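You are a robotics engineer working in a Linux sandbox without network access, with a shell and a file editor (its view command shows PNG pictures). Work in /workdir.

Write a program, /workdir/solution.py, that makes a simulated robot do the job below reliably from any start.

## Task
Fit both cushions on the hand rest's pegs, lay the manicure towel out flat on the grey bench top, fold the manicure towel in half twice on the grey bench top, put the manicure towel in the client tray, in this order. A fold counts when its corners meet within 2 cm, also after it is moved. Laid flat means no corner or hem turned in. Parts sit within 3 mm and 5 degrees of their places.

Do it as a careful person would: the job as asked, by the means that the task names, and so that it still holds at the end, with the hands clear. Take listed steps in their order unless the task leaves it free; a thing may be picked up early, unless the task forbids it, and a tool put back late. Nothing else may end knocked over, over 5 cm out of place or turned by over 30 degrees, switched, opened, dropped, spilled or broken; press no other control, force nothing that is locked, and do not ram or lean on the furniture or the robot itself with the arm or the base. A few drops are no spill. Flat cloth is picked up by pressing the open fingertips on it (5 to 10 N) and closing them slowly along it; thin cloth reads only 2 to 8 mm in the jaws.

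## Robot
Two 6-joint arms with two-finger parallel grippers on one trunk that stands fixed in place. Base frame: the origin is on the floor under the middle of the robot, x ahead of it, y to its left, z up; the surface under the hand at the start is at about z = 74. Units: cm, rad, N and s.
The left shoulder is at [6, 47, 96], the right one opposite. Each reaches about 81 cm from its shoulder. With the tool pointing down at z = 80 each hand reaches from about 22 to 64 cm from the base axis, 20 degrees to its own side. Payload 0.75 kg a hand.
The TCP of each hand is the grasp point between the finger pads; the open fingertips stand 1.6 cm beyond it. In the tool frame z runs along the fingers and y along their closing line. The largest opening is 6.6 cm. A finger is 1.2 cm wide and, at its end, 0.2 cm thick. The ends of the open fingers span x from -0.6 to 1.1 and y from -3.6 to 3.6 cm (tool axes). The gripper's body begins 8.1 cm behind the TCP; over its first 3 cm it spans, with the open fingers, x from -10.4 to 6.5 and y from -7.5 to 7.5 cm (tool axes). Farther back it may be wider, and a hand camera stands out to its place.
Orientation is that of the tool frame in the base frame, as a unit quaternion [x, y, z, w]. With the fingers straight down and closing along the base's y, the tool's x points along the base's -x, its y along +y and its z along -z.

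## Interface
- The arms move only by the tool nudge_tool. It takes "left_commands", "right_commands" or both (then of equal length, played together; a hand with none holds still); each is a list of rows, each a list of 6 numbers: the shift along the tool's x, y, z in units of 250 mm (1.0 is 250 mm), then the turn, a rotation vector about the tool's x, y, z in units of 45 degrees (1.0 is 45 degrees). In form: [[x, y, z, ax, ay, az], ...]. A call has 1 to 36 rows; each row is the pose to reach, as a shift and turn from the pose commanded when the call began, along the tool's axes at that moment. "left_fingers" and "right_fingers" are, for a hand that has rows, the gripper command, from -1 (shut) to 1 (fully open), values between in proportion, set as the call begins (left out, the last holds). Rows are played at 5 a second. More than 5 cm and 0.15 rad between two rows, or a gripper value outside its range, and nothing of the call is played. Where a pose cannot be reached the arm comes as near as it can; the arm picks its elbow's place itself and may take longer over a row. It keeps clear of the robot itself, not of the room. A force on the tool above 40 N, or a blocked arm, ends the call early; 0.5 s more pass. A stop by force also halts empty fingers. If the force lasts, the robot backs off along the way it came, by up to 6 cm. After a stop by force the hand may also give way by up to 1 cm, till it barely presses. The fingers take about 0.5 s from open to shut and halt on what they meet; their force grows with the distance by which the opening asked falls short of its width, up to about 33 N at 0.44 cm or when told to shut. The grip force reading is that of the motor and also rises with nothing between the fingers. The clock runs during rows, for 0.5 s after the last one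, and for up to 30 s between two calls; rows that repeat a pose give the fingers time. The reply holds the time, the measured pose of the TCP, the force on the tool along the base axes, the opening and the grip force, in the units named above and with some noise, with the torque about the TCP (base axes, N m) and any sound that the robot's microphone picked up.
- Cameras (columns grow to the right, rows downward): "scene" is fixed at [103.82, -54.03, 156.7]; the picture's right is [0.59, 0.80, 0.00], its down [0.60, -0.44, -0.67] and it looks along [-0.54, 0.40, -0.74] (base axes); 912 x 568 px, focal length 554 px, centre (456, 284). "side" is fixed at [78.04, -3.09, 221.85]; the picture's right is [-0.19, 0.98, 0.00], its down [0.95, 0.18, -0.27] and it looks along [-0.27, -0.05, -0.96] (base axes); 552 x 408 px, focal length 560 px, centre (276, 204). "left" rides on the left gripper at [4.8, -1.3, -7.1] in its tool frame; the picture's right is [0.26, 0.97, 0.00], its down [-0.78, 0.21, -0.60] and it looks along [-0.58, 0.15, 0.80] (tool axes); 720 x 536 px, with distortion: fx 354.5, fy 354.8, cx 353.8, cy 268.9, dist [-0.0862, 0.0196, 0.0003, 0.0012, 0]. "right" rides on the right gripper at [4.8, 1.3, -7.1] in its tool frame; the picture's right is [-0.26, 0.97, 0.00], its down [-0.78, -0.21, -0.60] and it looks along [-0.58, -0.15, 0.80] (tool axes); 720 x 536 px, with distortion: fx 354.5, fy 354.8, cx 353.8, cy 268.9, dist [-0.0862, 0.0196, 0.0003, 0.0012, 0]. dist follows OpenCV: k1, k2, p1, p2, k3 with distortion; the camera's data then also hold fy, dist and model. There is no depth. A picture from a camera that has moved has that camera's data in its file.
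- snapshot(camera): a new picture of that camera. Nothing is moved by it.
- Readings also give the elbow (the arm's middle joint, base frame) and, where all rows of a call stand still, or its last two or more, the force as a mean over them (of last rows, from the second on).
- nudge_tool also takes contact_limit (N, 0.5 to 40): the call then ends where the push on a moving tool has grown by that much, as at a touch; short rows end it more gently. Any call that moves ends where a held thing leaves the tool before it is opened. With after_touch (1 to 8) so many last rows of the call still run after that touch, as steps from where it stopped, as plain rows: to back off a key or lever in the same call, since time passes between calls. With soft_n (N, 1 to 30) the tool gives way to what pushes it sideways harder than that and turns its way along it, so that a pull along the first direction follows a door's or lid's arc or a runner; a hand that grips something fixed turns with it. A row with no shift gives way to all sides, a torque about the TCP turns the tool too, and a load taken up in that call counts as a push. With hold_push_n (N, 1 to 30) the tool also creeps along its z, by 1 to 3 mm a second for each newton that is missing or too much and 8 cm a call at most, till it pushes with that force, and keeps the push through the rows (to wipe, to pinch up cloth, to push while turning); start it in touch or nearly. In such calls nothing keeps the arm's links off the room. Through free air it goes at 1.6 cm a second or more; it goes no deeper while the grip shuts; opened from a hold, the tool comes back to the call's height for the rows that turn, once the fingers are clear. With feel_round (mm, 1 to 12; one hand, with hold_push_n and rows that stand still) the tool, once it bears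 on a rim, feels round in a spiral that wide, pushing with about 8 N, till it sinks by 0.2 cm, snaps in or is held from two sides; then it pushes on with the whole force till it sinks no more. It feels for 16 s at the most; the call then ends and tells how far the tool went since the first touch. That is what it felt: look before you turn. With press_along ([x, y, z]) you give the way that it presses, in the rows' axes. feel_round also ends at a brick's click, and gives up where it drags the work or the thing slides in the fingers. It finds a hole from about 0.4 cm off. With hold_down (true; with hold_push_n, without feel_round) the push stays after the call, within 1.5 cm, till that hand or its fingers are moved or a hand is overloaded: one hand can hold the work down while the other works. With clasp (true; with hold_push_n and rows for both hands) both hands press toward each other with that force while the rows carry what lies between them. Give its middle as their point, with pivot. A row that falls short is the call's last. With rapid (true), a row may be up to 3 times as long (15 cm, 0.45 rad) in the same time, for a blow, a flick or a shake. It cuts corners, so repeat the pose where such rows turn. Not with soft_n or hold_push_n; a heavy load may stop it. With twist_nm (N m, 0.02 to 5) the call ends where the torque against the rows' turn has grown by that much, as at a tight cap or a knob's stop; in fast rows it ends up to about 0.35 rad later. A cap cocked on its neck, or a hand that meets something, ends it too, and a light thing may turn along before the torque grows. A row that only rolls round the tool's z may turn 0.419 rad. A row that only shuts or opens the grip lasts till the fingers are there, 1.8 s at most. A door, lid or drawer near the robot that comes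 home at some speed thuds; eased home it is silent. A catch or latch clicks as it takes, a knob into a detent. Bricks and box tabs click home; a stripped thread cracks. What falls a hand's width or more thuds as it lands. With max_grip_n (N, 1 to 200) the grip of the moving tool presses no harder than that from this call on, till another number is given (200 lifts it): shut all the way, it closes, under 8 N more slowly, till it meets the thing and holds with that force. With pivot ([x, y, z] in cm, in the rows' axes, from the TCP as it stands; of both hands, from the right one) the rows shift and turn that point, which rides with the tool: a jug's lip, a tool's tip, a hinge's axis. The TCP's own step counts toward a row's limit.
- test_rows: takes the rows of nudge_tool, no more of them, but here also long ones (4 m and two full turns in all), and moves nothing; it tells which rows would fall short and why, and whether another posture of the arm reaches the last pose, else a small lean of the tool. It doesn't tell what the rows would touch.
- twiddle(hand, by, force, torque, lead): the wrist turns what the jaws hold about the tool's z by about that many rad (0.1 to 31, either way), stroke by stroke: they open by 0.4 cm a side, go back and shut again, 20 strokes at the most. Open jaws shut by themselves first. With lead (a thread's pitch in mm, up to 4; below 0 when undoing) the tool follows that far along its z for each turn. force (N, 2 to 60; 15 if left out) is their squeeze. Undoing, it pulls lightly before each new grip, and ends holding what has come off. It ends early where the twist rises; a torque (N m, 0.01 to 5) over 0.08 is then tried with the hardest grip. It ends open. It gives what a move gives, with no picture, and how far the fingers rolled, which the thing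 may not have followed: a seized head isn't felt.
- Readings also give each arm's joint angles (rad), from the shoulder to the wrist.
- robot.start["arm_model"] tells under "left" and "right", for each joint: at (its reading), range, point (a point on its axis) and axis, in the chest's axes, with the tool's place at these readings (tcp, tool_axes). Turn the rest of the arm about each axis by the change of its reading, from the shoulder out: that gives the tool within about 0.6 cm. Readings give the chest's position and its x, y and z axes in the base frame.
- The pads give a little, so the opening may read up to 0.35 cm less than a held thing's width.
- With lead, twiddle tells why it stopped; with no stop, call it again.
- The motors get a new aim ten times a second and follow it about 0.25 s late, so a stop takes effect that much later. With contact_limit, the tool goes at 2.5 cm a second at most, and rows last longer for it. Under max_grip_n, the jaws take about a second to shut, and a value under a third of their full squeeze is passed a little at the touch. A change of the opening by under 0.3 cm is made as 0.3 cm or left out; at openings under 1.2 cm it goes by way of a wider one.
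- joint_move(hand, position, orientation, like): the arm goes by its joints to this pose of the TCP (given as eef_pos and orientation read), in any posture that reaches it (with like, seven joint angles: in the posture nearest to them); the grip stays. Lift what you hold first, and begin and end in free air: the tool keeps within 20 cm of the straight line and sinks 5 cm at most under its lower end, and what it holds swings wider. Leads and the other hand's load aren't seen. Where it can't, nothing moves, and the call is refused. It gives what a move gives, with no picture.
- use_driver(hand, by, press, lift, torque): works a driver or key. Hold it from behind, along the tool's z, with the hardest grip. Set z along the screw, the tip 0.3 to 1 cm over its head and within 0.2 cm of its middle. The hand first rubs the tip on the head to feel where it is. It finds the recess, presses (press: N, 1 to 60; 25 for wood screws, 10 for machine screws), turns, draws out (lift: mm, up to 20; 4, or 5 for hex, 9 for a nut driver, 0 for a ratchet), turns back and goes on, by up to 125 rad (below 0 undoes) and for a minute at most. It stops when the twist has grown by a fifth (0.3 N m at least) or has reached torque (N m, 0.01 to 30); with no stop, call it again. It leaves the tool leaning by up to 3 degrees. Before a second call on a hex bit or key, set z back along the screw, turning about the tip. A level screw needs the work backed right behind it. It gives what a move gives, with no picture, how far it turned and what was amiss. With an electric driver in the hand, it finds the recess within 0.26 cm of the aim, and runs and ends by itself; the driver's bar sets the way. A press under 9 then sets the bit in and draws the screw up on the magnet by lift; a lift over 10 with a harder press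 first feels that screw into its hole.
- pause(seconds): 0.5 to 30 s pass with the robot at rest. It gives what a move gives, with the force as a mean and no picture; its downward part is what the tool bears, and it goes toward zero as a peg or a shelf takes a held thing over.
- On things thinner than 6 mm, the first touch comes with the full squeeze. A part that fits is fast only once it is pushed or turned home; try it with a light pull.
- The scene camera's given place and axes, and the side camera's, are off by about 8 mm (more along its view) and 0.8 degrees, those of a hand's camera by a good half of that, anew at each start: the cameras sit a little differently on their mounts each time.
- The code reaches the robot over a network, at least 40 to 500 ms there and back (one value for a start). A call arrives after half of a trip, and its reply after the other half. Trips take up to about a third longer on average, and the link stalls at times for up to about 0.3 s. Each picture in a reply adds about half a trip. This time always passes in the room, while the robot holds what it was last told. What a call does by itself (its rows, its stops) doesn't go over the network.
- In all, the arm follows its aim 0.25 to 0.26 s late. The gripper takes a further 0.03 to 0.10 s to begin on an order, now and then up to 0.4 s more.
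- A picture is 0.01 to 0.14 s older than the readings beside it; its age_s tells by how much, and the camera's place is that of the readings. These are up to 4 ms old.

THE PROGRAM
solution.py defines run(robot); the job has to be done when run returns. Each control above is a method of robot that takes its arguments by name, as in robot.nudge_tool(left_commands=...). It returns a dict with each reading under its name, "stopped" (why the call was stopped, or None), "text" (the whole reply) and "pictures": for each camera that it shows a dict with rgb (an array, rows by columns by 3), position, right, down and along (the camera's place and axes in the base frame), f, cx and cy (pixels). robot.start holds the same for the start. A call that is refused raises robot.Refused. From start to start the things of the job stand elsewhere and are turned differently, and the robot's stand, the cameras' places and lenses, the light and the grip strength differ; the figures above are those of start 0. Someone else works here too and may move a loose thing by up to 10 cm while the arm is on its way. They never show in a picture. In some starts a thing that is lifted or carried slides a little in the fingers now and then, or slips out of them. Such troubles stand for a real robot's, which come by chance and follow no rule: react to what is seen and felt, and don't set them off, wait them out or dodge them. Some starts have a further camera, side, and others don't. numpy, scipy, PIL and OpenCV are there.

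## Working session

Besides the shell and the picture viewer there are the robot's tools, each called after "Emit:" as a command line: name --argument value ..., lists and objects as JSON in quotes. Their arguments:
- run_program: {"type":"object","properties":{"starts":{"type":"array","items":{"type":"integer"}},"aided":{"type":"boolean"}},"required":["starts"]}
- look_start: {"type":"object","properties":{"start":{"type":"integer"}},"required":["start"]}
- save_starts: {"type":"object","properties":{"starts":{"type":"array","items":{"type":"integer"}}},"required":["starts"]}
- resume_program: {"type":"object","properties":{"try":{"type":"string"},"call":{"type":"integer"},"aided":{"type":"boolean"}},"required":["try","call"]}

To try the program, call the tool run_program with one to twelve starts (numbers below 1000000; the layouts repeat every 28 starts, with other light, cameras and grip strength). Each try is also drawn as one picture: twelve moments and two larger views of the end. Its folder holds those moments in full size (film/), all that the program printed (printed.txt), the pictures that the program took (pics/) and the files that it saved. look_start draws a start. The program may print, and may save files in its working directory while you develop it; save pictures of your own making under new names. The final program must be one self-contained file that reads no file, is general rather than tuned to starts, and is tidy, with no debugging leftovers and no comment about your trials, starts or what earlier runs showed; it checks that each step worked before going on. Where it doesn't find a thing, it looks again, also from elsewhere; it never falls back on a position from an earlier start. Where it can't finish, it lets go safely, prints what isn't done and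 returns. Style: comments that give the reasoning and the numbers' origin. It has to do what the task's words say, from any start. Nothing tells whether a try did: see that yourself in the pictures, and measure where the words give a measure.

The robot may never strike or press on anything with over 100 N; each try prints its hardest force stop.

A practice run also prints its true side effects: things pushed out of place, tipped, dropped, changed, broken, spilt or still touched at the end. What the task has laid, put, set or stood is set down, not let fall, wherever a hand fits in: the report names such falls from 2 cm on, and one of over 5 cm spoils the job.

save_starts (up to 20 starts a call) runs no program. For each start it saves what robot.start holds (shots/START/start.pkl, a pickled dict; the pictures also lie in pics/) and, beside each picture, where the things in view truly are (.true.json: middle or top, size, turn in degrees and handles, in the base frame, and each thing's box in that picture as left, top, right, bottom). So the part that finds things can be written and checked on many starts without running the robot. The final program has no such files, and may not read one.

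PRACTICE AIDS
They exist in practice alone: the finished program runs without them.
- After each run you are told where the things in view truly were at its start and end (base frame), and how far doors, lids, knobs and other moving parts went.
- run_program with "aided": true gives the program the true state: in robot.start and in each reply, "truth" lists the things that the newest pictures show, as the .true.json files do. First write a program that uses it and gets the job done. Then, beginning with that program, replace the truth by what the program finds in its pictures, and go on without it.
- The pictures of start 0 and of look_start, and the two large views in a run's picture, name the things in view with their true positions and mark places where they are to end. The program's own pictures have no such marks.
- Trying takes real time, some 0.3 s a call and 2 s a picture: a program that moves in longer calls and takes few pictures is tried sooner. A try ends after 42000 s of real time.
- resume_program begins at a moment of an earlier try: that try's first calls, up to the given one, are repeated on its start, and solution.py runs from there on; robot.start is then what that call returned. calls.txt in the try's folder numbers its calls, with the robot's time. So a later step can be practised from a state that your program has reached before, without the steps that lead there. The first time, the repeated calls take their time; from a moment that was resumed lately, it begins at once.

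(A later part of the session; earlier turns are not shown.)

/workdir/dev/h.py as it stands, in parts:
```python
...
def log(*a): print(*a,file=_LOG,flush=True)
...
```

```bash
cd /workdir; cat > l.sh <<'EOF'
#!/bin/bash
# l.sh RUN [from] : condensed towel log
sed -n "/${2:-checkpoint cush}/,/^Traceback/p" runs/$1/log.txt | grep -v "^  press \|^  shut\|^tray\|route\|spotted\|wall\|slid\|stretch\|eased\|lay start\|^  patch\|checkpoint rough\|^dipped\|  corner\|hover\|  laid\|  down\|skimmed\|flaps side" | sed 's/np.float64//g; s/array//g; s/ w[0-9]* jaws/ j/' | cut -c1-${3:-165}
EOF
chmod +x l.sh; for r in 079_start1 079_start7 079_start14; do echo "#### $r"; ./l.sh $r; done
```

```text
#### 079_start1
== checkpoint cush call 95
heap right [ 38. -20.]
fetched n118 t205 j 6.60 6.53 | (32.5 9.1 0.2) (27.7 0.9 1.0) (40.8 5.7 0.1) (33.5 9.8 0.1) open 0.2 top 6.9 D 1.22 13.98 9.54 8.37 8.97 10.66
heap left [34.  9.]
hang 23.3 n137 t241 j 0.40 6.53 | (34.7 -1.8 25.2) (30.4 -9.5 12.9) (40.4 -12.8 10.1) (35.6 -5.3 22.6) open 0.14 top 36.2 D 4.45 10.90 15.14 15.35 19.53 11.78
dip 0 [41.07 -3.87] 23.3
 tip left [43.07  2.15] -62
hang 38.7 n176 t319 j 0.26 6.57 | (28.4 -7.2 11.9) (34.3 -3.6 33.2) (32.7 -5.0 51.6) (33.8 -11.7 18.6) open 0.12 top 52.7
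dip 1 [28.65  1.53] 38.7
 tip right [27.78  2.34] -110
== checkpoint diag call 192
  up 36.8 n199 t363 j 0.26 0.26 | (34.4 -28.7 36.8) (36.2 -9.6 21.1) (34.1 7.6 37.4) (34.4 -28.9 36.5) open 0.2 top 37.9 D 0.36 23.79 24.79 36.51 36.31 24.76
  flaps scene [(([15.04,  1.49]), 4)]
== checkpoint M call 209
upper left
 tip left [43.89 -0.87] -6
adjacent n226 t415 j 0.20 0.26 | (27.6 -19.7 1.2) (41.8 -1.7 2.6) (28.1 17.8 1.5) (27.5 -19.9 0.8) open 0.34 top 2.7 D 0.46 23.86 22.97 37.71 37.50 23.22
  up 33.2 n237 t432 j 0.20 0.26 | (34.2 -26.8 36.7) (36.2 6.7 36.8) (39.2 1.9 14.5) (34.3 -26.9 36.3) open 0.22 top 37.5 D 0.42 23.01 33.56 36.45 36.63 33.66
sheet None n252 t459 j 6.57 6.60 | (44.6 -28.1 0.7) (51.3 4.6 0.1) (40.8 5.6 0.1) (44.9 -26.6 0.1) open 0.35 top 3.8 D 1.64 10.55 33.38 32.46 33.92 31.85
  hem 32.9 False
  pinched n271 t493 j 0.30 1.12 | (45.7 -28.3 0.2) (48.7 5.1 0.1) (38.1 4.7 0.1) (45.5 -27.4 0.1) open 0.28 top 3.7 D 0.93 10.61 33.53 32.94 33.86 32.66
  up 37.2 n280 t508 j 0.30 1.02 | (32.4 -21.8 21.2) (38.8 0.8 30.7) (34.0 9.4 34.7) (29.8 -27.2 35.2) open 0.2 top 38.8
sheet None n295 t531 j 6.57 6.57 | (40.3 -25.1 1.1) (48.6 -2.0 0.1) (48.8 5.3 0.9) (42.3 -30.8 1.7) open 0.34 top 3.5
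  hem 36.5 False
OVER the towel is out of reach
over n296 t531 j 6.57 6.57 | (40.3 -25.1 1.1) (48.6 -2.0 0.1) (48.8 5.3 0.9) (42.3 -30.8 1.7) open 0.34 top 3.5
Traceback (most recent call last):
#### 079_start7
== checkpoint cush call 121
heap right [ 37. -23.]
fetched n144 t198 j 6.59 6.59 | (31.1 6.6 0.2) (23.0 -3.3 1.1) (37.3 5.8 0.1) (36.4 1.0 0.3) open 0.22 top 5.3 D 7.71 16.98 12.82 4.89 6.25 14.10
heap left [30.  7.]
hang 17.8 n163 t233 j 0.30 6.59 | (31.0 -3.5 16.1) (22.4 -10.2 17.7) (34.2 -12.4 14.9) (30.7 -12.1 19.3) open 0.14 top 36.1 D 9.18 12.33 11.02 5.63 9.53 8.66
dip 0 [33.28 -2.53] 17.8
 tip left [33.66  3.61] -81
hang 39.1 n202 t300 j 0.26 6.55 | (30.7 -10.5 10.0) (36.8 -8.5 31.1) (29.6 -2.1 48.5) (32.0 -2.8 17.9) open 0.11 top 52.0
dip 1 [34.21 -6.95] 39.1
 tip right [34.3  -6.65] -100
== checkpoint diag call 216
  up 42.3 n225 t340 j 0.26 0.33 | (31.8 -28.6 39.2) (32.9 1.7 16.9) (31.3 18.4 37.2) (31.2 -16.6 19.9) open 0.14 top 39.5
  flaps scene [(([19.04,  8.43]), 24), (([ 16.54, -10.96]), -29)]
== checkpoint M call 235
  hem right [-5.13 -1.86] 118 0.008 0.72
  hem left [-5.13 -1.86] -118 0.015 -0.18
upper left
 tip left [46.47  8.81] 14
adjacent n252 t389 j 0.18 0.33 | (26.1 -20.1 3.2) (45.5 9.3 1.0) (25.2 24.1 0.7) (42.5 -9.8 0.1) open 0.49 top 3.6
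  up 32.1 n258 t398 j 0.18 0.33 | (33.6 -23.7 38.2) (32.9 11.8 34.0) (32.5 13.6 15.6) (29.1 -22.5 16.8) open 0.15 top 38.6
sheet None n273 t422 j 6.59 6.59 | (45.6 -26.4 0.6) (50.7 8.5 0.1) (23.7 12.1 0.3) (26.8 -27.3 0.3) open 0.81 top 3.0
  hem 39.9 True
  pinched n293 t452 j 0.22 0.22 | (46.3 -26.6 0.2) (49.3 9.9 0.1) (26.3 11.9 0.1) (29.0 -27.1 0.1) open 0.75 top 2.9
  up n299 t460 j 0.22 0.22 | (33.9 -24.7 5.9) (35.3 13.6 5.5) (34.4 14.4 26.8) (34.8 -25.5 26.1) open 0.08 top 29.7
sheet None n318 t488 j 6.59 6.59 | (46.1 -24.9 0.1) (45.8 13.8 0.1) (22.6 14.5 0.3) (23.0 -25.1 0.2) open 0.91 top 1.5
  hem 40.2 True
  pinched n335 t514 j 0.26 0.26 | (44.6 -25.1 0.1) (44.4 13.9 0.1) (25.0 14.3 0.1) (25.3 -25.4 0.1) open 0.79 top 1.8
  up n340 t522 j 0.26 0.26 | (33.8 -25.4 5.9) (34.3 13.2 5.3) (34.6 13.9 26.4) (35.0 -26.0 26.0) open 0.07 top 29.4
sheet None n359 t549 j 6.55 6.59 | (45.5 -25.6 0.1) (46.0 13.3 0.1) (22.4 14.0 0.4) (22.4 -25.7 0.2) open 0.93 top 1.4
  hem 40.2 True
  pinched n380 t580 j 0.22 0.22 | (42.7 -26.7 0.1) (44.1 12.5 0.1) (24.8 13.8 0.1) (25.0 -25.9 0.3) open 0.78 top 1.8
  up n385 t587 j 0.22 0.22 | (34.1 -26.5 8.5) (34.2 12.0 5.4) (34.7 14.3 25.9) (32.7 -24.4 26.6) open 0.13 top 29.1
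sheet None n404 t614 j 6.59 6.59 | (39.3 -28.5 0.1) (46.0 10.1 0.1) (22.7 14.2 0.5) (18.8 -24.7 0.3) open 0.89 top 1.9
  hem 39.4 True
  pinched n424 t644 j 0.93 0.26 | (37.0 -28.1 0.1) (44.0 10.7 0.1) (25.8 13.4 0.0) (19.6 -24.8 0.4) open 0.74 top 2.5
  up n430 t653 j 0.30 0.22 | (31.1 -25.3 9.6) (33.9 12.9 6.6) (35.3 14.2 27.1) (33.1 -25.2 25.1) open 0.11 top 30.2
sheet None n449 t680 j 6.59 6.59 | (44.4 -26.0 0.1) (46.5 13.0 0.1) (23.0 14.3 0.1) (21.3 -24.4 0.3) open 0.9 top 1.2
  hem 39.3 True
  pinched n470 t711 j 0.22 0.26 | (42.3 -26.2 0.1) (44.5 12.9 0.1) (25.2 14.0 0.1) (22.6 -24.5 0.3) open 0.83 top 1.8
  up n476 t719 j 0.22 0.26 | (33.8 -25.9 8.1) (34.1 12.5 5.8) (34.2 14.5 26.3) (34.4 -25.2 24.7) open 0.08 top 29.2
sheet None n495 t747 j 6.59 6.55 | (43.9 -25.9 0.1) (46.4 13.0 0.1) (22.7 14.2 0.1) (21.4 -22.5 0.3) open 0.83 top 3.1
  hem 37.3 False
  pinched n513 t775 j 0.26 0.22 | (41.4 -26.2 0.1) (44.2 12.9 0.1) (24.9 14.0 0.1) (23.1 -20.9 0.2) open 0.75 top 3.3
  up 34.6 n519 t784 j 0.26 0.22 | (30.3 -27.6 17.6) (30.5 10.9 13.8) (30.6 13.4 34.4) (31.9 -25.4 34.4) open 0.11 top 38.7
Traceback (most recent call last):
#### 079_start14
== checkpoint cush call 95
heap left [35.  3.]
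hang 26.5 n113 t164 j 0.47 6.60 | (27.0 -7.5 33.6) (24.2 -7.8 11.8) (22.5 -8.1 7.1) (32.6 -9.0 28.0) open 0.1 top 38.4 D 8.06 5.01 21.98 23.23 26.89 18.29
dip 0 [21.42  1.64] 26.5
 tip left [23.23  5.43] -103
hang 39.4 n156 t237 j 0.22 6.56 | (21.5 -12.7 11.0) (26.2 -5.7 30.5) (27.7 -5.8 46.6) (32.5 -4.3 17.7) open 0.09 top 52.0
dip 1 [26.13 -5.12] 39.4
 tip right [25.05 -4.37] -126
== checkpoint diag call 171
  up 42.9 n180 t275 j 0.22 0.28 | (32.2 -28.7 39.3) (32.7 3.0 17.5) (33.9 18.9 34.7) (31.8 -14.8 17.2) open 0.14 top 39.3
  flaps scene [(([18.04,  8.45]), 27), (([ 18.93, -11.48]), -37)]
== checkpoint M call 190
  hem right [-4.23  3.19] 116 0.043 0.69
  hem left [-4.23  3.19] -120 0.006 -0.22
upper right
 tip right [ 46.64 -15.67] -37
adjacent n206 t320 j 0.24 0.22 | (26.9 -28.2 0.9) (45.3 3.2 0.3) (28.5 19.0 0.4) (44.8 -14.7 0.1) open 0.56 top 2.8
  up 34.9 n212 t330 j 0.23 0.22 | (34.2 -24.0 13.3) (33.1 14.4 15.9) (34.7 13.7 34.8) (34.9 -23.7 34.9) open 0.14 top 37.3
sheet None n227 t354 j 6.60 6.58 | (24.7 -26.5 0.5) (25.6 12.8 0.1) (48.9 12.5 0.1) (48.3 -24.1 0.1) open 0.84 top 3.1
  hem 39.9 True
  pinched n250 t386 j 0.25 0.25 | (27.9 -26.9 0.0) (27.7 12.6 0.1) (51.1 12.3 0.4) (48.4 -25.0 0.1) open 0.86 top 2.3
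  up n255 t393 j 0.24 0.24 | (36.1 -24.3 26.6) (35.6 15.4 25.8) (36.0 15.5 5.2) (36.1 -22.4 5.3) open 0.07 top 29.3
sheet [('right', (1.42))] n274 t420 j 6.60 6.60 | (23.7 -23.7 0.1) (23.5 15.8 0.1) (50.9 15.8 0.3) (49.3 -21.6 0.1) open 0.99 top 0.8
  pressed n288 t440 j 6.60 6.56 | (23.8 -23.7 0.1) (23.5 15.8 0.1) (50.9 15.8 0.3) (49.4 -21.5 0.1) open 1.0 top 0.7
sheet [('right', (1.36))] n294 t447 j 6.60 6.58 | (23.8 -23.7 0.1) (23.5 15.8 0.1) (50.9 15.8 0.3) (49.4 -21.5 0.1) open 1.0 top 0.7
  pressed n308 t467 j 6.60 6.58 | (24.0 -23.8 0.1) (23.4 15.7 0.1) (50.9 15.8 0.3) (49.7 -21.3 0.1) open 1.0 top 0.7
sheet [('right', (1.39))] n314 t474 j 6.60 6.60 | (24.0 -23.8 0.1) (23.4 15.7 0.1) (50.9 15.8 0.3) (49.7 -21.3 0.1) open 1.0 top 0.7
  hem 40.0 True
  pinched n335 t504 j 0.25 0.25 | (26.1 -24.2 0.1) (25.7 15.4 0.1) (49.2 15.7 0.3) (47.7 -22.0 0.1) open 0.88 top 1.8
  up n341 t512 j 0.24 0.24 | (35.1 -24.2 25.8) (35.4 15.6 25.8) (35.6 15.5 5.0) (35.6 -22.6 5.3) open 0.07 top 29.1
sheet [('right', (1.4))] n360 t540 j 6.60 6.60 | (23.1 -23.9 0.1) (23.5 15.6 0.1) (50.9 15.2 0.3) (49.1 -22.3 0.1) open 0.99 top 0.7
  pressed n373 t559 j 6.60 6.58 | (23.1 -23.9 0.1) (23.5 15.6 0.1) (50.9 15.2 0.3) (49.0 -22.3 0.1) open 0.99 top 0.7
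sheet [('right', (1.45))] n379 t566 j 6.60 6.58 | (23.2 -23.9 0.1) (23.5 15.6 0.1) (50.9 15.2 0.3) (49.0 -22.3 0.1) open 0.99 top 0.7
  pressed n392 t586 j 6.60 6.56 | (23.2 -23.9 0.1) (23.5 15.6 0.1) (50.9 15.2 0.3) (49.0 -22.4 0.1) open 0.99 top 0.7
sheet [('right', (1.43))] n398 t593 j 6.60 6.60 | (23.2 -23.9 0.1) (23.5 15.6 0.1) (50.9 15.2 0.3) (49.0 -22.4 0.1) open 0.99 top 0.7
  hem 40.2 True
  pinched n419 t623 j 0.25 0.28 | (25.1 -24.1 0.1) (25.7 15.4 0.1) (49.2 14.8 0.3) (46.9 -22.9 0.1) open 0.88 top 1.8
  up n425 t632 j 0.24 0.26 | (35.2 -24.3 25.7) (35.5 15.6 25.8) (35.9 15.5 5.0) (35.4 -22.8 5.2) open 0.07 top 29.1
sheet [('right', (1.39))] n444 t659 j 6.60 6.56 | (23.3 -24.2 0.1) (23.3 15.5 0.1) (50.9 15.2 0.3) (49.2 -22.3 0.1) open 0.99 top 0.6
  pressed n457 t679 j 6.60 6.60 | (23.3 -24.2 0.1) (23.3 15.5 0.1) (50.9 15.2 0.3) (49.2 -22.3 0.1) open 0.99 top 0.6
sheet [('right', (1.45))] n463 t686 j 6.60 6.60 | (23.3 -24.2 0.1) (23.3 15.5 0.1) (50.9 15.2 0.3) (48.9 -22.5 0.1) open 0.99 top 0.8
  pressed n476 t706 j 6.60 6.53 | (23.5 -24.3 0.1) (23.3 15.4 0.1) (50.9 15.2 0.3) (49.6 -22.2 0.1) open 1.0 top 0.6
sheet [('right', (1.43))] n482 t713 j 6.60 6.56 | (23.6 -24.3 0.1) (23.3 15.4 0.1) (50.9 15.2 0.3) (49.4 -22.2 0.1) open 1.0 top 0.6
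  hem 40.3 True
  pinched n504 t744 j 0.25 0.25 | (25.6 -23.8 0.0) (25.6 15.3 0.1) (49.2 15.4 0.2) (47.2 -22.4 0.1) open 0.91 top 1.8
  up n510 t752 j 0.24 0.24 | (35.2 -23.9 25.7) (35.5 16.0 26.1) (35.4 16.0 5.2) (35.3 -22.5 5.4) open 0.07 top 29.4
sheet [('right', (1.37))] n529 t780 j 6.60 6.60 | (23.3 -23.6 0.1) (23.4 16.1 0.1) (50.9 15.8 0.2) (49.3 -21.8 0.1) open 1.0 top 0.6
  pressed n544 t801 j 6.60 6.59 | (23.3 -23.6 0.1) (23.4 16.1 0.1) (50.9 15.8 0.2) (49.2 -21.9 0.1) open 0.99 top 0.6
Traceback (most recent call last):
```

```bash
cd /workdir && ls && wc -l src/*.py && cat b.sh l.sh && ls runs 2>/dev/null | tail -20
```

```text
__pycache__
b.sh
crop.sh
dev
l.sh
last.sh
m.sh
mont.py
old
p.sh
pics
r.sh
runs
shots
show_truth.py
solution.py
src
start0
v
z.sh
    32 src/10_head.py
   148 src/20_geometry.py
    86 src/30_arm.py
   185 src/40_vision.py
   253 src/50_rig.py
   157 src/60_survey.py
   258 src/70_cushions.py
   205 src/75_room.py
   219 src/80_cloth.py
   172 src/82_sight.py
   351 src/85_spread.py
   159 src/87_fold.py
    61 src/88_tray.py
    53 src/90_run.py
  2339 total
#!/bin/bash
cd /workdir; cat src/[1-9]*.py "$@" > solution.py; python3 -m py_compile solution.py
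#!/bin/bash
# l.sh RUN [from] : condensed towel log
sed -n "/${2:-checkpoint cush}/,/^Traceback/p" runs/$1/log.txt | grep -v "^  press \|^  shut\|^tray\|route\|spotted\|wall\|slid\|stretch\|eased\|lay start\|^  patch\|checkpoint rough\|^dipped\|  corner\|hover\|  laid\|  down\|skimmed\|flaps side" | sed 's/np.float64//g; s/array//g; s/ w[0-9]* jaws/ j/' | cut -c1-${3:-165}
071_start4
072_start0
072_start4
072_start7
073_start7
074_start7
075_start7
076_start7
077_start1
077_start26
077_start5
078_start0
078_start26
078_start5
079_start1
079_start10
079_start14
079_start28
079_start4
079_start7
```

```bash
cd /workdir && cat src/85_spread.py
```

```text
# ---------------------------------------------------------------- spreading the towel
#
# Hung from any point, the towel ends below in a corner; hung from that one, in the opposite
# corner.  Held by these two it hangs in two flaps, whose tips are the other corners.  One
# hand changes over to such a tip, and the towel hangs open from a long edge.

CORNER_PINCHES = ((3.5, 5.0), (3.0, 4.2), (4.0, 5.5))   # how far inside a tip, and the opening
# The hands' headings that leave the cloth between them untwisted.  It leaves a pinched corner
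# at the back of the left hand and at the front of the right one.
BY_DIAGONAL = {"left": np.pi / 2, "right": np.pi / 2}
BY_LONG_EDGE = {"left": np.pi / 4, "right": 3 * np.pi / 4}
BY_HEM = {"left": -np.pi / 2, "right": np.pi / 2}


def pinch_heap(rig, hand):
    """Pinch the towel, however it lies, on the side that is nearest to a hand's shoulder."""
    def nearest(view):
        spots = towel_spots(view, 4.0)
        return min(spots, key=lambda spot: norm(spot - rig.arms[hand].shoulder[:2]), default=None)
    for _ in range(4):
        spot = next((s for s in map(nearest, views_from_anywhere(rig)) if s is not None), None)
        if spot is None:
            raise Failed("the towel is not to be seen")
        # With the fingers leaning by 30 degrees an arm reaches 68 cm.
        if hand == "left" and norm(spot - rig.arms[hand].shoulder[:2]) > 66:
            return False
        heading = bearing(rig, hand, spot)
        rig.park([other(hand)])
        spot = nearest(look_down(rig, {hand: (spot + 2 * direction(heading), heading)}, 32)[hand])
        log("heap", hand, spot)  # DEBUG
        if spot is not None and pinch(rig, hand, spot, heading, 5.5, stiffness=0.3):
            return True
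        rig.park([hand])
    raise Failed("the fingers do not get hold of the towel")


def take_heap(rig, room):
    """The towel in the left hand; if that cannot reach it, the right one draws it over first."""
    for _ in range(3):
        if pinch_heap(rig, "left"):
            return
        pinch_heap(rig, "right")
        rig.rise(["right"], 12, speed=1.5)
        rig.travel({"right": reach_pose(rig, "right", at_height((room.lane, 2), 12))}, speed=2.5)
        rig.move("right", reach_pose(rig, "right", at_height((room.lane, 4), 1.5)), speed=1.5)
        release(rig, ["right"])
        rig.park(["right"])
        tw(rig, "fetched")  # DEBUG
    raise Failed("the towel stays out of the left hand's reach")


def pinch_tip(rig, hand, tip, within=9.0, lean=0.0):
    """Look closely at a tip that is known to within some cm, and pinch it."""
    for depth, opening in CORNER_PINCHES:
        spot = (tip.place - 4 * direction(tip.outward), bearing(rig, hand, tip.place))
        tip = find_tip(towel_edge(look_down(rig, {hand: spot}, 25, lean / 2)[hand]), tip, within)
        log(" tip", hand, tip.place, "%.0f" % np.degrees(tip.outward))  # DEBUG
        heading = tip.outward if hand == "left" else tip.outward + np.pi
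        if pinch(rig, hand, tip.place - depth * direction(tip.outward), heading, opening, lean=lean):
            return
    raise Failed("the fingers do not get hold of the towel's tip")


def dip(rig, room, heading, height):
    """Hang the towel from the left hand and draw its lowest tip out along the lane.

    The tip touches on a shallow ramp, so that it trails flat and clear of the other cloth,
    which still hangs.  Returns the hanging length and that tip.
    """
    def hold_at(y, height):
        return reach_pose(rig, "left", at_height((room.lane, y), height), tool_axes(heading))
    rig.rise(HANDS, 14, speed=2)
    level_views = (rig.gaze("right", at_height((room.lane, -6), 12), np.radians(angle), lean, 36)
                   for lean in (0.95, 0.8) for angle in (90, 105, 120))
    rig.travel({"left": hold_at(-6, height),
                "right": max(level_views, key=lambda pose: min(rig.arms["right"].ease(pose), 0.5))},
               grips={"right": MAX_OPENING})
    for _ in range(4):
        rig.hold(["left"], 4)
        check_hold(rig, ["left"])
        gap = gap_under(rig.look("right"), rig.tips("left")[:2])
        length = rig.tips("left")[2] - BENCH_Z - gap
        if 2.5 < gap < 18:  # clear of the bench, and near the camera's own height
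            break
        rig.move("left", hold_at(-6, np.clip(length + 12, 18, 54)))
    tw(rig, "hang %.1f" % length)  # DEBUG
    ramp = ((-6, 1.5), (4, -3.2), (14, -8), (19, -8.5))
    rig.move("left", *[hold_at(y, max(length + over, 3)) for y, over in ramp], speed=2.5)
    check_hold(rig, ["left"])
    edge = towel_edge(rig.look("right"))
    tw(rig, "dipped")  # DEBUG
    if len(edge) < 20:
        raise Failed("the trailing towel is not to be seen")
    return length, Tip(edge[edge[:, 1].argmin()], -np.pi / 2)


def take_diagonal(rig, room, by_tip):
    """From a hold in the left hand, on a tip or anywhere, to two opposite corners."""
    for count in range(7):
        heading = BY_DIAGONAL["left"] if by_tip else -np.pi / 2
        length, tip = dip(rig, room, heading, 50 if by_tip else 33)
        log("dip", count, tip.place, "%.1f" % length)  # DEBUG
        # Pinched at a corner the towel hangs by 36 to 42 cm, unless it is still caught in itself.
        if by_tip and length > 36.5 - 0.5 * count:
            pinch_tip(rig, "right", tip, lean=0.6)
            return
        end = (room.lane, np.clip(19 + 0.8 * (length - 8), 22, room.lane_end))
        rig.move("left", reach_pose(rig, "left", at_height(end, 1.2), tool_axes(heading)), speed=2.5)
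        if not by_tip:
            move_tray(rig, room, lambda: room.tray_aside, 2.0)
            tw(rig, "tray aside")  # DEBUG
        release(rig, ["left"])
        pinch_tip(rig, "left", tip)
        by_tip = True
    raise Failed("the towel does not hang from a corner")


def corner_station(rig, middle, width, headings):
    """Both hands' poses for holding two corners on either side of a point."""
    return {hand: reach_pose(rig, hand, middle + [0, side(hand) * width / 2, 0], tool_axes(headings[hand]))
            for hand in HANDS}


def hoist(rig, room, headings):
    """Lift the towel clear of the bench with both hands and pull it taut; their distance."""
    width = min(span(rig) - 0.5, 34)
    rig.rise(HANDS, 15, speed=2)
    rig.travel(corner_station(rig, at_height(room.sheet + [9, 0], 36), width, headings), speed=2)
    stretch(rig)
    tw(rig, "  up %.1f" % span(rig))  # DEBUG
    return span(rig)


def shake_out(rig, end, way, headings, slack, short=0.0):
    """Shake the hoisted towel and lay it down, going `way` along x.

    It hangs by 22 cm both from a diagonal and from a long edge.  The hands stop `short`
    before and over their end.
    """
    def station(distance, height):
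        middle = at_height(end - [way * max(distance, short), 0], max(height, short))
        return corner_station(rig, middle, width, headings)
    width = span(rig) - slack
    shake(rig)
    lay(rig, station, 22, ramp=8 - 2 * min(way, 0), speed=3.2)


def change_over(rig, room):
    """Lay down the towel that hangs from its diagonal, and move one hand to the upper flap's tip.

    False if it shows no flaps.
    """
    end = np.array([max(room.edge + 4.5, 27.5), room.sheet[1]])
    shake_out(rig, end, -1, BY_DIAGONAL, slack=1.5)
    views = {camera: rig.look(camera) for camera in rig.fixed_cameras}
    found = max((find_flaps(rig, view) for view in views.values()), key=len)
    checkpoint(rig, "M", room=vars(room))  # DEBUG
    if not found:
        return False
    if len(found) == 1:
        hand, tip = "left" if found[0].place[1] > end[1] else "right", found[0]
    else:
        tips = {"right": found[0], "left": found[1]}
        hand = upper_flap(views["scene"], tips)
        tip = tips[hand]
    log("upper", hand)  # DEBUG
    if hand == "left":  # its flap is hard to reach: draw it up to 5 cm short of the rest
        closer = np.array([0, np.clip(end[1] + 16.5 - tip.place[1], 0, 8)])
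        carry(rig, [{h: rig.pose(h).shifted(np.r_[closer, 0.3]) for h in HANDS}], 1.5)
        tip = Tip(tip.place + closer, tip.outward)
    release(rig, [hand])
    pinch_tip(rig, hand, tip, within=5)
    tw(rig, "adjacent")  # DEBUG
    return True


def take_long_edge(rig, room):
    """From a heap to the towel hoisted by the two ends of a long edge.

    Pinched 3.5 cm inside its corners, the diagonal spans 41.4 cm, a long edge 34.8 and a
    short one 22.6; the bends round the fingers take up to 5 cm of that.
    """
    take_heap(rig, room)
    for count in range(5):
        take_diagonal(rig, room, by_tip=count > 0)
        checkpoint(rig, "diag", room=vars(room))  # DEBUG
        if hoist(rig, room, BY_DIAGONAL) > 35 and change_over(rig, room):
            if hoist(rig, room, BY_LONG_EDGE) > 26.5:
                return
        rig.hold(["right"], 3, {"right": MAX_OPENING})
        rig.move("right", rig.pose("right").shifted([0, -12, 6]))
    raise Failed("the hands do not get the ends of a long edge")


# ---------------------------------------------------------------- laying it flat
#
# Corners that hung free come down flat, those that were pinched anyhow do not.  So the towel
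# is laid with its free hem near the robot, taken up neatly along that hem and laid once more.

SHEET_HALF = np.array([TOWEL_SHORT, TOWEL_LONG]) / 2
EDGE_OPENING = 5.2      # for a pinch at an edge of the spread towel
LIP = 1.4               # the cloth left outside a pinch along the hem, for a fingertip to stand on
Curl = namedtuple("Curl", "hand tip depth")     # a corner that is turned in by some depth


def survey_sheet(rig, place):
    """The towel as it lies, each hand's part of its outline, and its curled corners.

    It is flat if there are none; where more than its corners is amiss, they are None.
    """
    sheet, edges = survey_patch(rig, place, SHEET_HALF, 30, 0.2)
    # A hem that is turned in by 1 cm takes that much from the outline.
    if sheet.flaw > 3.5 or np.abs(sheet.half - SHEET_HALF).max() > 0.45:
        return sheet, edges, None
    curls = []
    for hand, edge in edges.items():
        own = refit_patch(sheet, edge)
        inside = -box_distance(unplaced(own.place, edge), own.half)
        for x in (-1, 1):
            tip = Tip(corner_of(own, x, side(hand)), own.place[2] + np.arctan2(side(hand), x))
            gaps = norm(edge - tip.place)
            log("  corner", hand, x, "%.2f %.2f" % (gaps.min(), inside[gaps < gaps.min() + 1].max()))  # DEBUG
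            # A flat tip shows to within 0.3 cm.  One that is only hidden leaves no cut across it.
            if gaps.min() > 0.75 and inside[gaps < gaps.min() + 1].max() > 0.4:
                curls.append(Curl(hand, tip, gaps.min()))
    explained = 0.7 * max((curl.depth for curl in curls), default=0)
    return sheet, edges, curls if sheet.flaw < 0.85 + explained else None


def uncurl(rig, curl):
    """Turn a corner out and press it flat; False if the hand cannot get at it.

    The shut fingers hover inside the curl and open along the corner's diagonal, which moves
    one of them outward at an even height.
    """
    hand, outward = curl.hand, direction(curl.tip.outward)
    last = 0.7 + MAX_OPENING / 2    # from here the outer finger stands 0.7 cm inside the tip
    first = max(last, 2 * curl.depth + 1.2)
    try:
        pose = level_pose(rig, hand, curl.tip.place - last * outward, curl.tip.outward + np.pi / 2,
                          MAX_OPENING, period=np.pi, stiffness=5)
    except Failed:
        return False
    along = pose.R[:2, 1] @ outward
    if abs(along) < 0.97 or clearance(pose, MAX_OPENING, [rest_obstacle(rig)]) < 0.7:
        return False
    start = pose.shifted(np.r_[(last - first) * outward, 0])
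    rig.rise([hand], 10)
    rig.travel({hand: start.shifted(10 * UP)}, grips={hand: 0.3})
    rig.settle(hand, start.shifted(1.6 * UP), 0.2)
    rig.move(hand, start.shifted(0.4 * UP), speed=0.4)
    bear(rig, hand, start.apply(TIP), rows=6)
    hover(rig, hand, 0.5)
    rig.hold([hand], 4, {hand: MAX_OPENING})
    rig.move(hand, Pose(np.r_[pose.p[:2], rig.pose(hand).p[2]], pose.R), speed=0.5)
    tw(rig, "  skimmed")  # DEBUG
    bear(rig, hand, pose.apply(TIP), roll=-0.03 * along, rows=10)
    tw(rig, "  pressed")  # DEBUG
    rig.move(hand, rig.pose(hand).shifted(5 * UP), speed=1.0)
    return True


def pinch_sheet(rig, patches, line):
    """Pinch both short edges `line` cm beyond their middles, each as its own hand has seen it."""
    pinches = {}
    for hand, own in patches.items():
        xy = placed(own.place, np.array([line, side(hand) * (own.half[1] - 2)]))
        pinches[hand] = level_pose(rig, hand, xy, own.place[2] - side(hand) * np.pi / 2, EDGE_OPENING,
                                   stiffness=5)
    rig.travel({hand: pose.shifted(6 * UP) for hand, pose in pinches.items()},
               grips={hand: EDGE_OPENING for hand in HANDS}, max_grip_n=33)
    for hand in HANDS:
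        press(rig, hand, pinches[hand])
    shut(rig, HANDS)
    tw(rig, "  pinched")  # DEBUG
    return pinches


def near_corners(edges):
    """For each hand the whole towel as its near corner suggests, and whether that hem is flat."""
    patches, flat = {}, True
    for hand, edge in edges.items():
        signs = np.array([-1, side(hand)])
        tip = edge[np.argmax(edge @ signs)]
        guess = Patch(np.r_[tip - signs * SHEET_HALF, 0], SHEET_HALF, np.inf)
        own = refit_patch(guess, edge[norm(edge - tip) < 11], scales=(2, 0.7, 0.25))
        square = own.flaw < 1.0 and abs(own.place[2]) < 0.5
        patches[hand], flat = own if square else guess, flat and square
    hem = norm(corner_of(patches["left"], -1, 1) - corner_of(patches["right"], -1, -1))
    log("  hem %.1f" % hem, flat)  # DEBUG
    if hem < 24:
        raise Failed("the towel has not opened out")
    return patches, flat and abs(hem - TOWEL_LONG) < 2


def lay_away(rig, room, headings):
    """Lay the hoisted towel down with its free hem near the robot; its place."""
    hem = np.array([max(room.edge + 6, 28), room.sheet[1] - 1.5])
    # Stopping short keeps the left gripper's body over the cushions.
    shake_out(rig, hem + [22, 0], 1, headings, slack=0.5, short=4)
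    release(rig, HANDS)
    return np.r_[hem + [SHEET_HALF[0], 0], 0]


def lay_sheet(rig, room, pinches):
    """Lift the towel by the ridge along its near hem and lay it out flat; its place."""
    def station(xy, height, width, tilt=0.0):
        return {hand: reach_pose(rig, hand, at_height(xy + [0, side(hand) * width / 2], height),
                                 about_y(tilt) @ square[hand]) for hand in HANDS}
    square = {hand: about_z(-wrap(angle_of(pose.R[:, 1]), np.pi)) @ pose.R for hand, pose in pinches.items()}
    end = room.sheet + [LIP + 8, 0]
    rig.rise(HANDS, 4, speed=1.5)
    carry(rig, [station(end + [3, 0], 28, span(rig) - 0.8)], 2)
    stretch(rig)
    width = span(rig)
    tw(rig, "  up")  # DEBUG
    shake(rig)
    # The fingers land backing off by 1 cm and pointing toward the robot, so that the lip of
    # cloth under them lands that way too.  Then they tip over onto it and stroke the ridge out.
    lay(rig, lambda distance, height: station(end + [distance - 1, 0], max(height, 2), width, 0.2 * (height < 9)),
        TOWEL_SHORT - LIP - EDGE_OPENING, ramp=5, speed=3.2)
    carry(rig, [station(end - [0.3, 0], 0.9, width, 0.2), station(end, 0.5, width, -0.08)], 0.7)
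    tw(rig, "  down")  # DEBUG
    unpinch(rig, HANDS, 4.0, stroke=6.5)
    return np.r_[room.sheet + [SHEET_HALF[0], 0], 0]


def flatten(rig, room):
    """From the towel hoisted by a long edge to the flat one's patch and outlines."""
    place, rounds = lay_away(rig, room, BY_LONG_EDGE), 0
    for _ in range(12):
        sheet, edges, curls = survey_sheet(rig, place)
        tw(rig, "sheet %s" % (curls and [(c.hand, round(c.depth, 2)) for c in curls]))  # DEBUG
        if curls == []:
            return sheet, edges
        checkpoint(rig, "rough%d" % _, room=vars(room), sheet=tuple(sheet), edges=edges, place=place)  # DEBUG
        rounds += 1
        if curls and rounds <= 2 and sum(uncurl(rig, curl) for curl in curls):
            continue
        patches, flat_hem = near_corners(edges)
        pinches, rounds = pinch_sheet(rig, patches, LIP + EDGE_OPENING / 2 - SHEET_HALF[0]), 0
        if not holds(rig, HANDS):
            unpinch(rig, HANDS, EDGE_OPENING)
        elif flat_hem and not any(np.cos(curl.tip.outward) < 0 for curl in curls or []):
            place = lay_sheet(rig, room, pinches)
        else:
            hoist(rig, room, BY_HEM)    # this turns the towel round: its far corners come near
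            place = lay_away(rig, room, BY_HEM)
    raise Failed("a corner or hem stays turned in")
```

```bash
cd /workdir && cat src/87_fold.py src/88_tray.py src/90_run.py
```

```text
# ---------------------------------------------------------------- folding
#
# Both hands pinch the line of a fold at its ends and lift it, so that the halves hang side by
# side with their hems level; then the doubled cloth is laid down like a single sheet.

STRIP_HALF = np.array([6.9, TOWEL_LONG / 2])    # a fold's bend takes up about 4 mm
PACKET_HALF = np.array([6.8, 9.8])
# Laying a fold down moves its upper half against the lower one; the pinches lie off the
# middle by half of that.
FIRST_BIAS, SECOND_BIAS = 0.3, 0.1
RAIL = grid([-3, 3], [-7.5, 7.5], [-8.1])  # the widest part of a gripper, which carries its fingers
TWO_LAYERS = (0.28, 0.65)   # the jaws on a pinch of both layers; one reads less, a jam more


def fold_stations(rig, pinches, yaw, width):
    """A function for both hands' poses round a middle, the pinched line lying across `yaw`.

    Each tool may tip about that line, which does not change its pinch: by `tilt`, or as
    near to that as the arm reaches with the gripper's body clear of the bench.
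    """
    def station(xy, height, yaw=yaw, tilt=0, to_line=about_z(-yaw)):
        poses = {}
        for hand, pose in pinches.items():
            arm = rig.arms[hand]
            point = at_height(xy + side(hand) * width / 2 * direction(yaw + np.pi / 2), height)
            options = [tip_pose(point, about_z(yaw) @ about_y(-angle) @ to_line @ pose.R)
                       for angle in np.radians(sorted(range(-66, 67, 3), key=lambda a: abs(a - tilt)))]
            options = [p for p in options if p.apply(RAIL)[:, 2].min() > BENCH_Z + 1]
            poses[hand] = next((p for p in options if arm.ease(p) > 0.3), max(options, key=arm.ease))
        return poses
    return station


def lift_fold(rig, pinches, yaw, height, pull):
    """Lift the pinched line and pull it taut; the function for its stations."""
    middle = (rig.tips("left") + rig.tips("right"))[:2] / 2
    width = norm(pinches["left"].apply(TIP) - pinches["right"].apply(TIP))
    loose = fold_stations(rig, pinches, yaw, width)
    carry(rig, [loose(middle, 4), loose(middle, height - 1)], 1.5)
    carry(rig, [fold_stations(rig, pinches, yaw, width + pull)(middle, height)], 0.5)
    rig.hold(HANDS, 3)
    tw(rig, "  hanging")  # DEBUG
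    check_hold(rig, HANDS)
    return fold_stations(rig, pinches, yaw, span(rig))


def strip_pinches(place, lean):
    """The poses that pinch a strip across its middle: left at the fold, right at the hems.

    The hands stand back to back, 10 degrees apart so that their cameras clear each other.
    """
    spots = {hand: at_height(placed(place, np.array([-side(hand) * (STRIP_HALF[0] - 1.35), SECOND_BIAS])), 0)
             for hand in HANDS}
    return {"left": tip_pose(spots["left"], tool_axes(place[2] + np.pi, -lean - np.radians(10))),
            "right": tip_pose(spots["right"], tool_axes(place[2], lean))}


def best_strip_pinches(rig, place):
    """The poses for pinching a strip that are the easiest and most upright, and their score."""
    options = ((lean, strip_pinches(place, lean)) for lean in np.radians([-5, 0, -10, 5, 10, 15, 20]))
    return max(((min(0.5, *(rig.arms[hand].ease(poses[hand]) for hand in HANDS)) - 0.8 * max(lean, 0), poses)
                for lean, poses in options), key=lambda option: option[0])


def place_for_strip(rig, room):
    """Where the strip is best pinched.  That leaves little choice: a gripper has to fit in
    between it and the robot, and both hands have to reach its middle nearly upright.
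    """
    middles = grid(np.arange(max(room.edge + 0.8, 29), max(room.edge + 2, 36), 0.4) + STRIP_HALF[0],
                   np.arange(room.sheet[1], -2, 0.6))
    middles = middles[(middles + STRIP_HALF + [1.3, 0.8] < room.rest).any(1)]
    middle = max(middles, key=lambda xy: best_strip_pinches(rig, np.r_[xy, 0])[0] - 0.01 * xy[1])
    log("  strip at", middle - [STRIP_HALF[0], 0], "ease %.2f" % best_strip_pinches(rig, np.r_[middle, 0])[0], "lean %.0f" % np.degrees(np.arcsin(best_strip_pinches(rig, np.r_[middle, 0])[1]["right"].R[0, 2])))  # DEBUG
    return np.r_[middle, 0]


def first_fold(rig, room, sheet, edges):
    """Fold the flat towel along its length; the strip, its fold toward the robot."""
    place = place_for_strip(rig, room)
    for _ in range(3):
        pinches = pinch_sheet(rig, {hand: refit_patch(sheet, edges[hand]) for hand in HANDS}, FIRST_BIAS)
        if holds(rig, HANDS):
            break
        unpinch(rig, HANDS, EDGE_OPENING)
        sheet, edges, curls = survey_sheet(rig, sheet.place)
        if curls != []:
            raise Failed("a missed pinch has rumpled the towel")
    else:
        raise Failed("the fingers do not get hold of the flat towel")
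    station = lift_fold(rig, pinches, sheet.place[2], 18, pull=1.2)
    end = np.array([place[0] - STRIP_HALF[0] + 1.2, room.sheet[1]])
    lay(rig, lambda distance, height: station(end + [distance, 0], height, 0), 12.2, ramp=10)
    if place[1] > end[1] + 0.3:     # there it has to be drawn, as the rest is in the way of the lay
        carry(rig, [station(np.array([end[0], place[1]]), 0.8, 0)], 1.2)
    release(rig, HANDS)
    return survey_strip(rig, place)


def survey_strip(rig, place):
    strip = survey_patch(rig, place, STRIP_HALF, 25, 0.3)[0]
    tw(rig, "strip")  # DEBUG
    # Hems that miss each other by 2 cm make the strip 1 cm wider.
    if abs(strip.half[0] - STRIP_HALF[0]) > 0.5 or abs(strip.half[1] - STRIP_HALF[1]) > 0.7 or strip.flaw > 1.5:
        raise Failed("the first fold's corners do not meet")
    return strip


def pinch_strip(rig, strip, opening):
    """Pinch both layers of the strip across its middle."""
    ease, pinches = best_strip_pinches(rig, strip.place)
    log("  ease %.2f" % ease, [rig.arms[h].ease(pinches[h]) for h in HANDS])  # DEBUG
    # The left hand goes first: where both lean toward the robot, it stands under the right one.
    rig.travel({"left": pinches["left"].shifted(4 * UP), "right": pinches["right"].shifted([0, -16, 10])},
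               grips={hand: opening for hand in HANDS}, max_grip_n=33)
    press(rig, "left", pinches["left"])
    rig.move("right", pinches["right"].shifted([0.7, 0, 4]))
    press(rig, "right", pinches["right"])
    # Closed half way, the fingers push up both layers in a hump.  Closing on along the bench
    # would squeeze the lower one out again, so the right hand first rises by a few mm.
    rig.hold(HANDS, 4, {hand: 2.0 for hand in HANDS}, max_grip_n=12)
    hover(rig, "right", 0.45)
    shut(rig, HANDS)


def second_fold(rig, strip):
    """Fold the strip across its length; the packet, its last fold to the right."""
    for opening in (5.3, 6.0, 4.8, 6.6):
        pinch_strip(rig, strip, opening)
        tw(rig, "  pinched")  # DEBUG
        if holds(rig, HANDS) and TWO_LAYERS[0] < rig.arms["right"].opening < TWO_LAYERS[1]:
            break
        unpinch(rig, HANDS, opening)
        part_hands(rig)
        strip = survey_strip(rig, strip.place)
    else:
        raise Failed("the fingers do not get hold of both layers")
    upright = strip_pinches(strip.place, np.radians(-3))
    station = lift_fold(rig, upright, strip.place[2] + np.pi / 2, 24, pull=0.5)
    end = strip.place[:2] - [0, 10.5]
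    lay(rig, lambda distance, height: station(end + [0, distance], height, np.pi / 2, tilt=38),
        18.25, ramp=11, over=0.3, end=1.0)
    release(rig, HANDS)
    part_hands(rig)
    rig.park(["left"])
    return survey_packet(rig, np.r_[end + [0, PACKET_HALF[1] - 1], 0], 0.5)


def survey_packet(rig, place, height):
    """The twice folded towel, if its layers lie on each other."""
    outward = bearing(rig, "right", place)
    heading = outward + wrap(place[2] - outward, np.pi)
    view = look_down(rig, {"right": (place[:2], heading)}, 40)["right"]
    packet = fit_patch(towel_edge(view, height), place, PACKET_HALF)
    tw(rig, "packet")  # DEBUG
    if np.abs(packet.half - PACKET_HALF).max() > 0.7 or packet.flaw > 2.0:
        raise Failed("the folded towel's corners do not meet")
    return packet


# ---------------------------------------------------------------- into the tray

APEX_DEPTH = 2.4    # the pinch lies this far inside the corner where both folds meet


def pinch_apex(rig, packet):
    """Pinch the one corner that holds all four layers together; the packet as last seen."""
    for opening in (6.4, 5.8, 6.6):
        yaw = packet.place[2] + np.pi / 4
        view = look_down(rig, {"right": (corner_of(packet, -1, -1, 5), yaw)}, 24)["right"]
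        packet = refit_patch(packet, towel_edge(view, 0.5), scales=(4, 2, 0.7, 0.25))
        if pinch(rig, "right", corner_of(packet, -1, -1, APEX_DEPTH), packet.place[2] + np.pi / 4,
                 opening, stiffness=5):
            return packet
        unpinch(rig, ["right"], opening)
    raise Failed("the fingers do not get hold of the folded towel")


def draw_in(rig, packet, tray):
    """Draw the packet over the rim by its apex, low, so that its layers never hang apart.

    It swings in behind the hand like a trailer, about a point 15 cm back on its diagonal,
    and the hand turns along with it.  Returns where it should then lie.
    """
    start, axes = rig.tips("right")[:2], rig.pose("right").R
    diagonal = packet.place[2] + angle_of(packet.half)
    to_middle = norm(packet.half) - APEX_DEPTH
    trailing = angle_of(start - tray[:2])
    for _ in range(4):  # the end depends on how the packet arrives, and that on the end
        end = tray[:2] - to_middle * direction(trailing)
        length, axle, poses = norm(end - start), start + 15 * direction(diagonal), []
        for gone in np.linspace(0, length, int(length / 2)):
            xy = start + gone * unit(end - start)
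            trailing = angle_of(axle - xy)
            axle = xy + 15 * direction(trailing)
            height = min(1.5 + 0.35 * gone, 5, 1.2 + 0.75 * (length - gone))
            poses.append(tip_pose(at_height(xy, height), about_z(trailing - diagonal) @ axes))
    log("  draw", end, "yaw", np.degrees(wrap(trailing - angle_of(packet.half) + np.pi / 2 - tray[2], np.pi)), min(rig.arms["right"].ease(p) for p in poses))  # DEBUG
    rig.move("right", *poses, speed=2)
    check_hold(rig, ["right"])
    return np.r_[tray[:2], trailing - angle_of(packet.half)]


def put_in_tray(rig, room, packet):
    """Bring the packet into the tray and see that it lies inside, still folded."""
    move_tray(rig, room, lambda: room.tray_aside, 3.0)
    packet = pinch_apex(rig, packet)
    tw(rig, "apex")  # DEBUG
    place = draw_in(rig, packet, room.tray)
    release(rig, ["right"])
    tw(rig, "drawn")  # DEBUG
    packet = survey_packet(rig, place, TRAY_FLOOR + 0.5)
    room.tray, expected = None, room.tray   # the towel may have drawn it along
    locate_tray(rig, room, expected)
    corners = np.array([corner_of(packet, x, y) for x, y in grid([-1, 1], [-1, 1])])
    log("  inside", box_distance(unplaced(room.tray, corners), TRAY_HALF))  # DEBUG
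    if box_distance(unplaced(room.tray, corners), TRAY_HALF).max() > 0.3:
        raise Failed("the towel lies on the tray's rim")
    return packet


# ---------------------------------------------------------------- the job

def do_towel(rig, room):
    """Spread, fold and stow the towel; after any mishap it is taken up anew as a heap."""
    for _ in range(6):
        try:
            take_long_edge(rig, room)
            sheet, edges = flatten(rig, room)
            checkpoint(rig, "flat", room=vars(room), sheet=tuple(sheet), edges=edges)  # DEBUG
            strip = first_fold(rig, room, sheet, edges)
            checkpoint(rig, "strip", room=vars(room), strip=tuple(strip))  # DEBUG
            packet = second_fold(rig, strip)
            checkpoint(rig, "packet", room=vars(room), packet=tuple(packet))  # DEBUG
            return put_in_tray(rig, room, packet)
        except Failed as trouble:
            print("Starting over with the towel:", trouble)
            start_over(rig, room, trouble)  # DEBUG
            let_go(rig, room)
    raise Failed("the towel is not folded and in the tray")


def put_tray_back(rig, room, packet):
    """Slide the tray to where it stood, gripping it clear of the towel in it."""
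    if room.tray_home is None:
        return
    cloth = np.zeros((0, 2))
    if packet is not None:
        outline = placed(packet.place, rectangle(packet.half, 12)[0].reshape(-1, 2))
        corners = [corner_of(packet, x, y) for x, y in grid([-1, 1], [-1, 1])]
        cloth = unplaced(room.tray, np.r_[outline, corners])
    move_tray(rig, room, lambda: room.tray_home, 1.5, cloth)


def run(robot):
    rig, room, packet = Rig(robot), None, None
    step = "the cushions are not fitted and the towel is not folded"
    try:
        calibrate(rig)
        fit_cushions(rig)
        rig.park()
        step = "the towel is not folded and in the tray"
        room = Room(rig)
        checkpoint(rig, "cush", room=vars(room))  # DEBUG
        packet = do_towel(rig, room)
    except Failed as trouble:
        print(f"Not done: {step} ({trouble}).")
    try:
        if room is not None:
            put_tray_back(rig, room, packet)
        rig.park()
        tw(rig, "end")  # DEBUG
    except Failed as trouble:
        print(f"Not done: the tray is not back in its place ({trouble}).")
```

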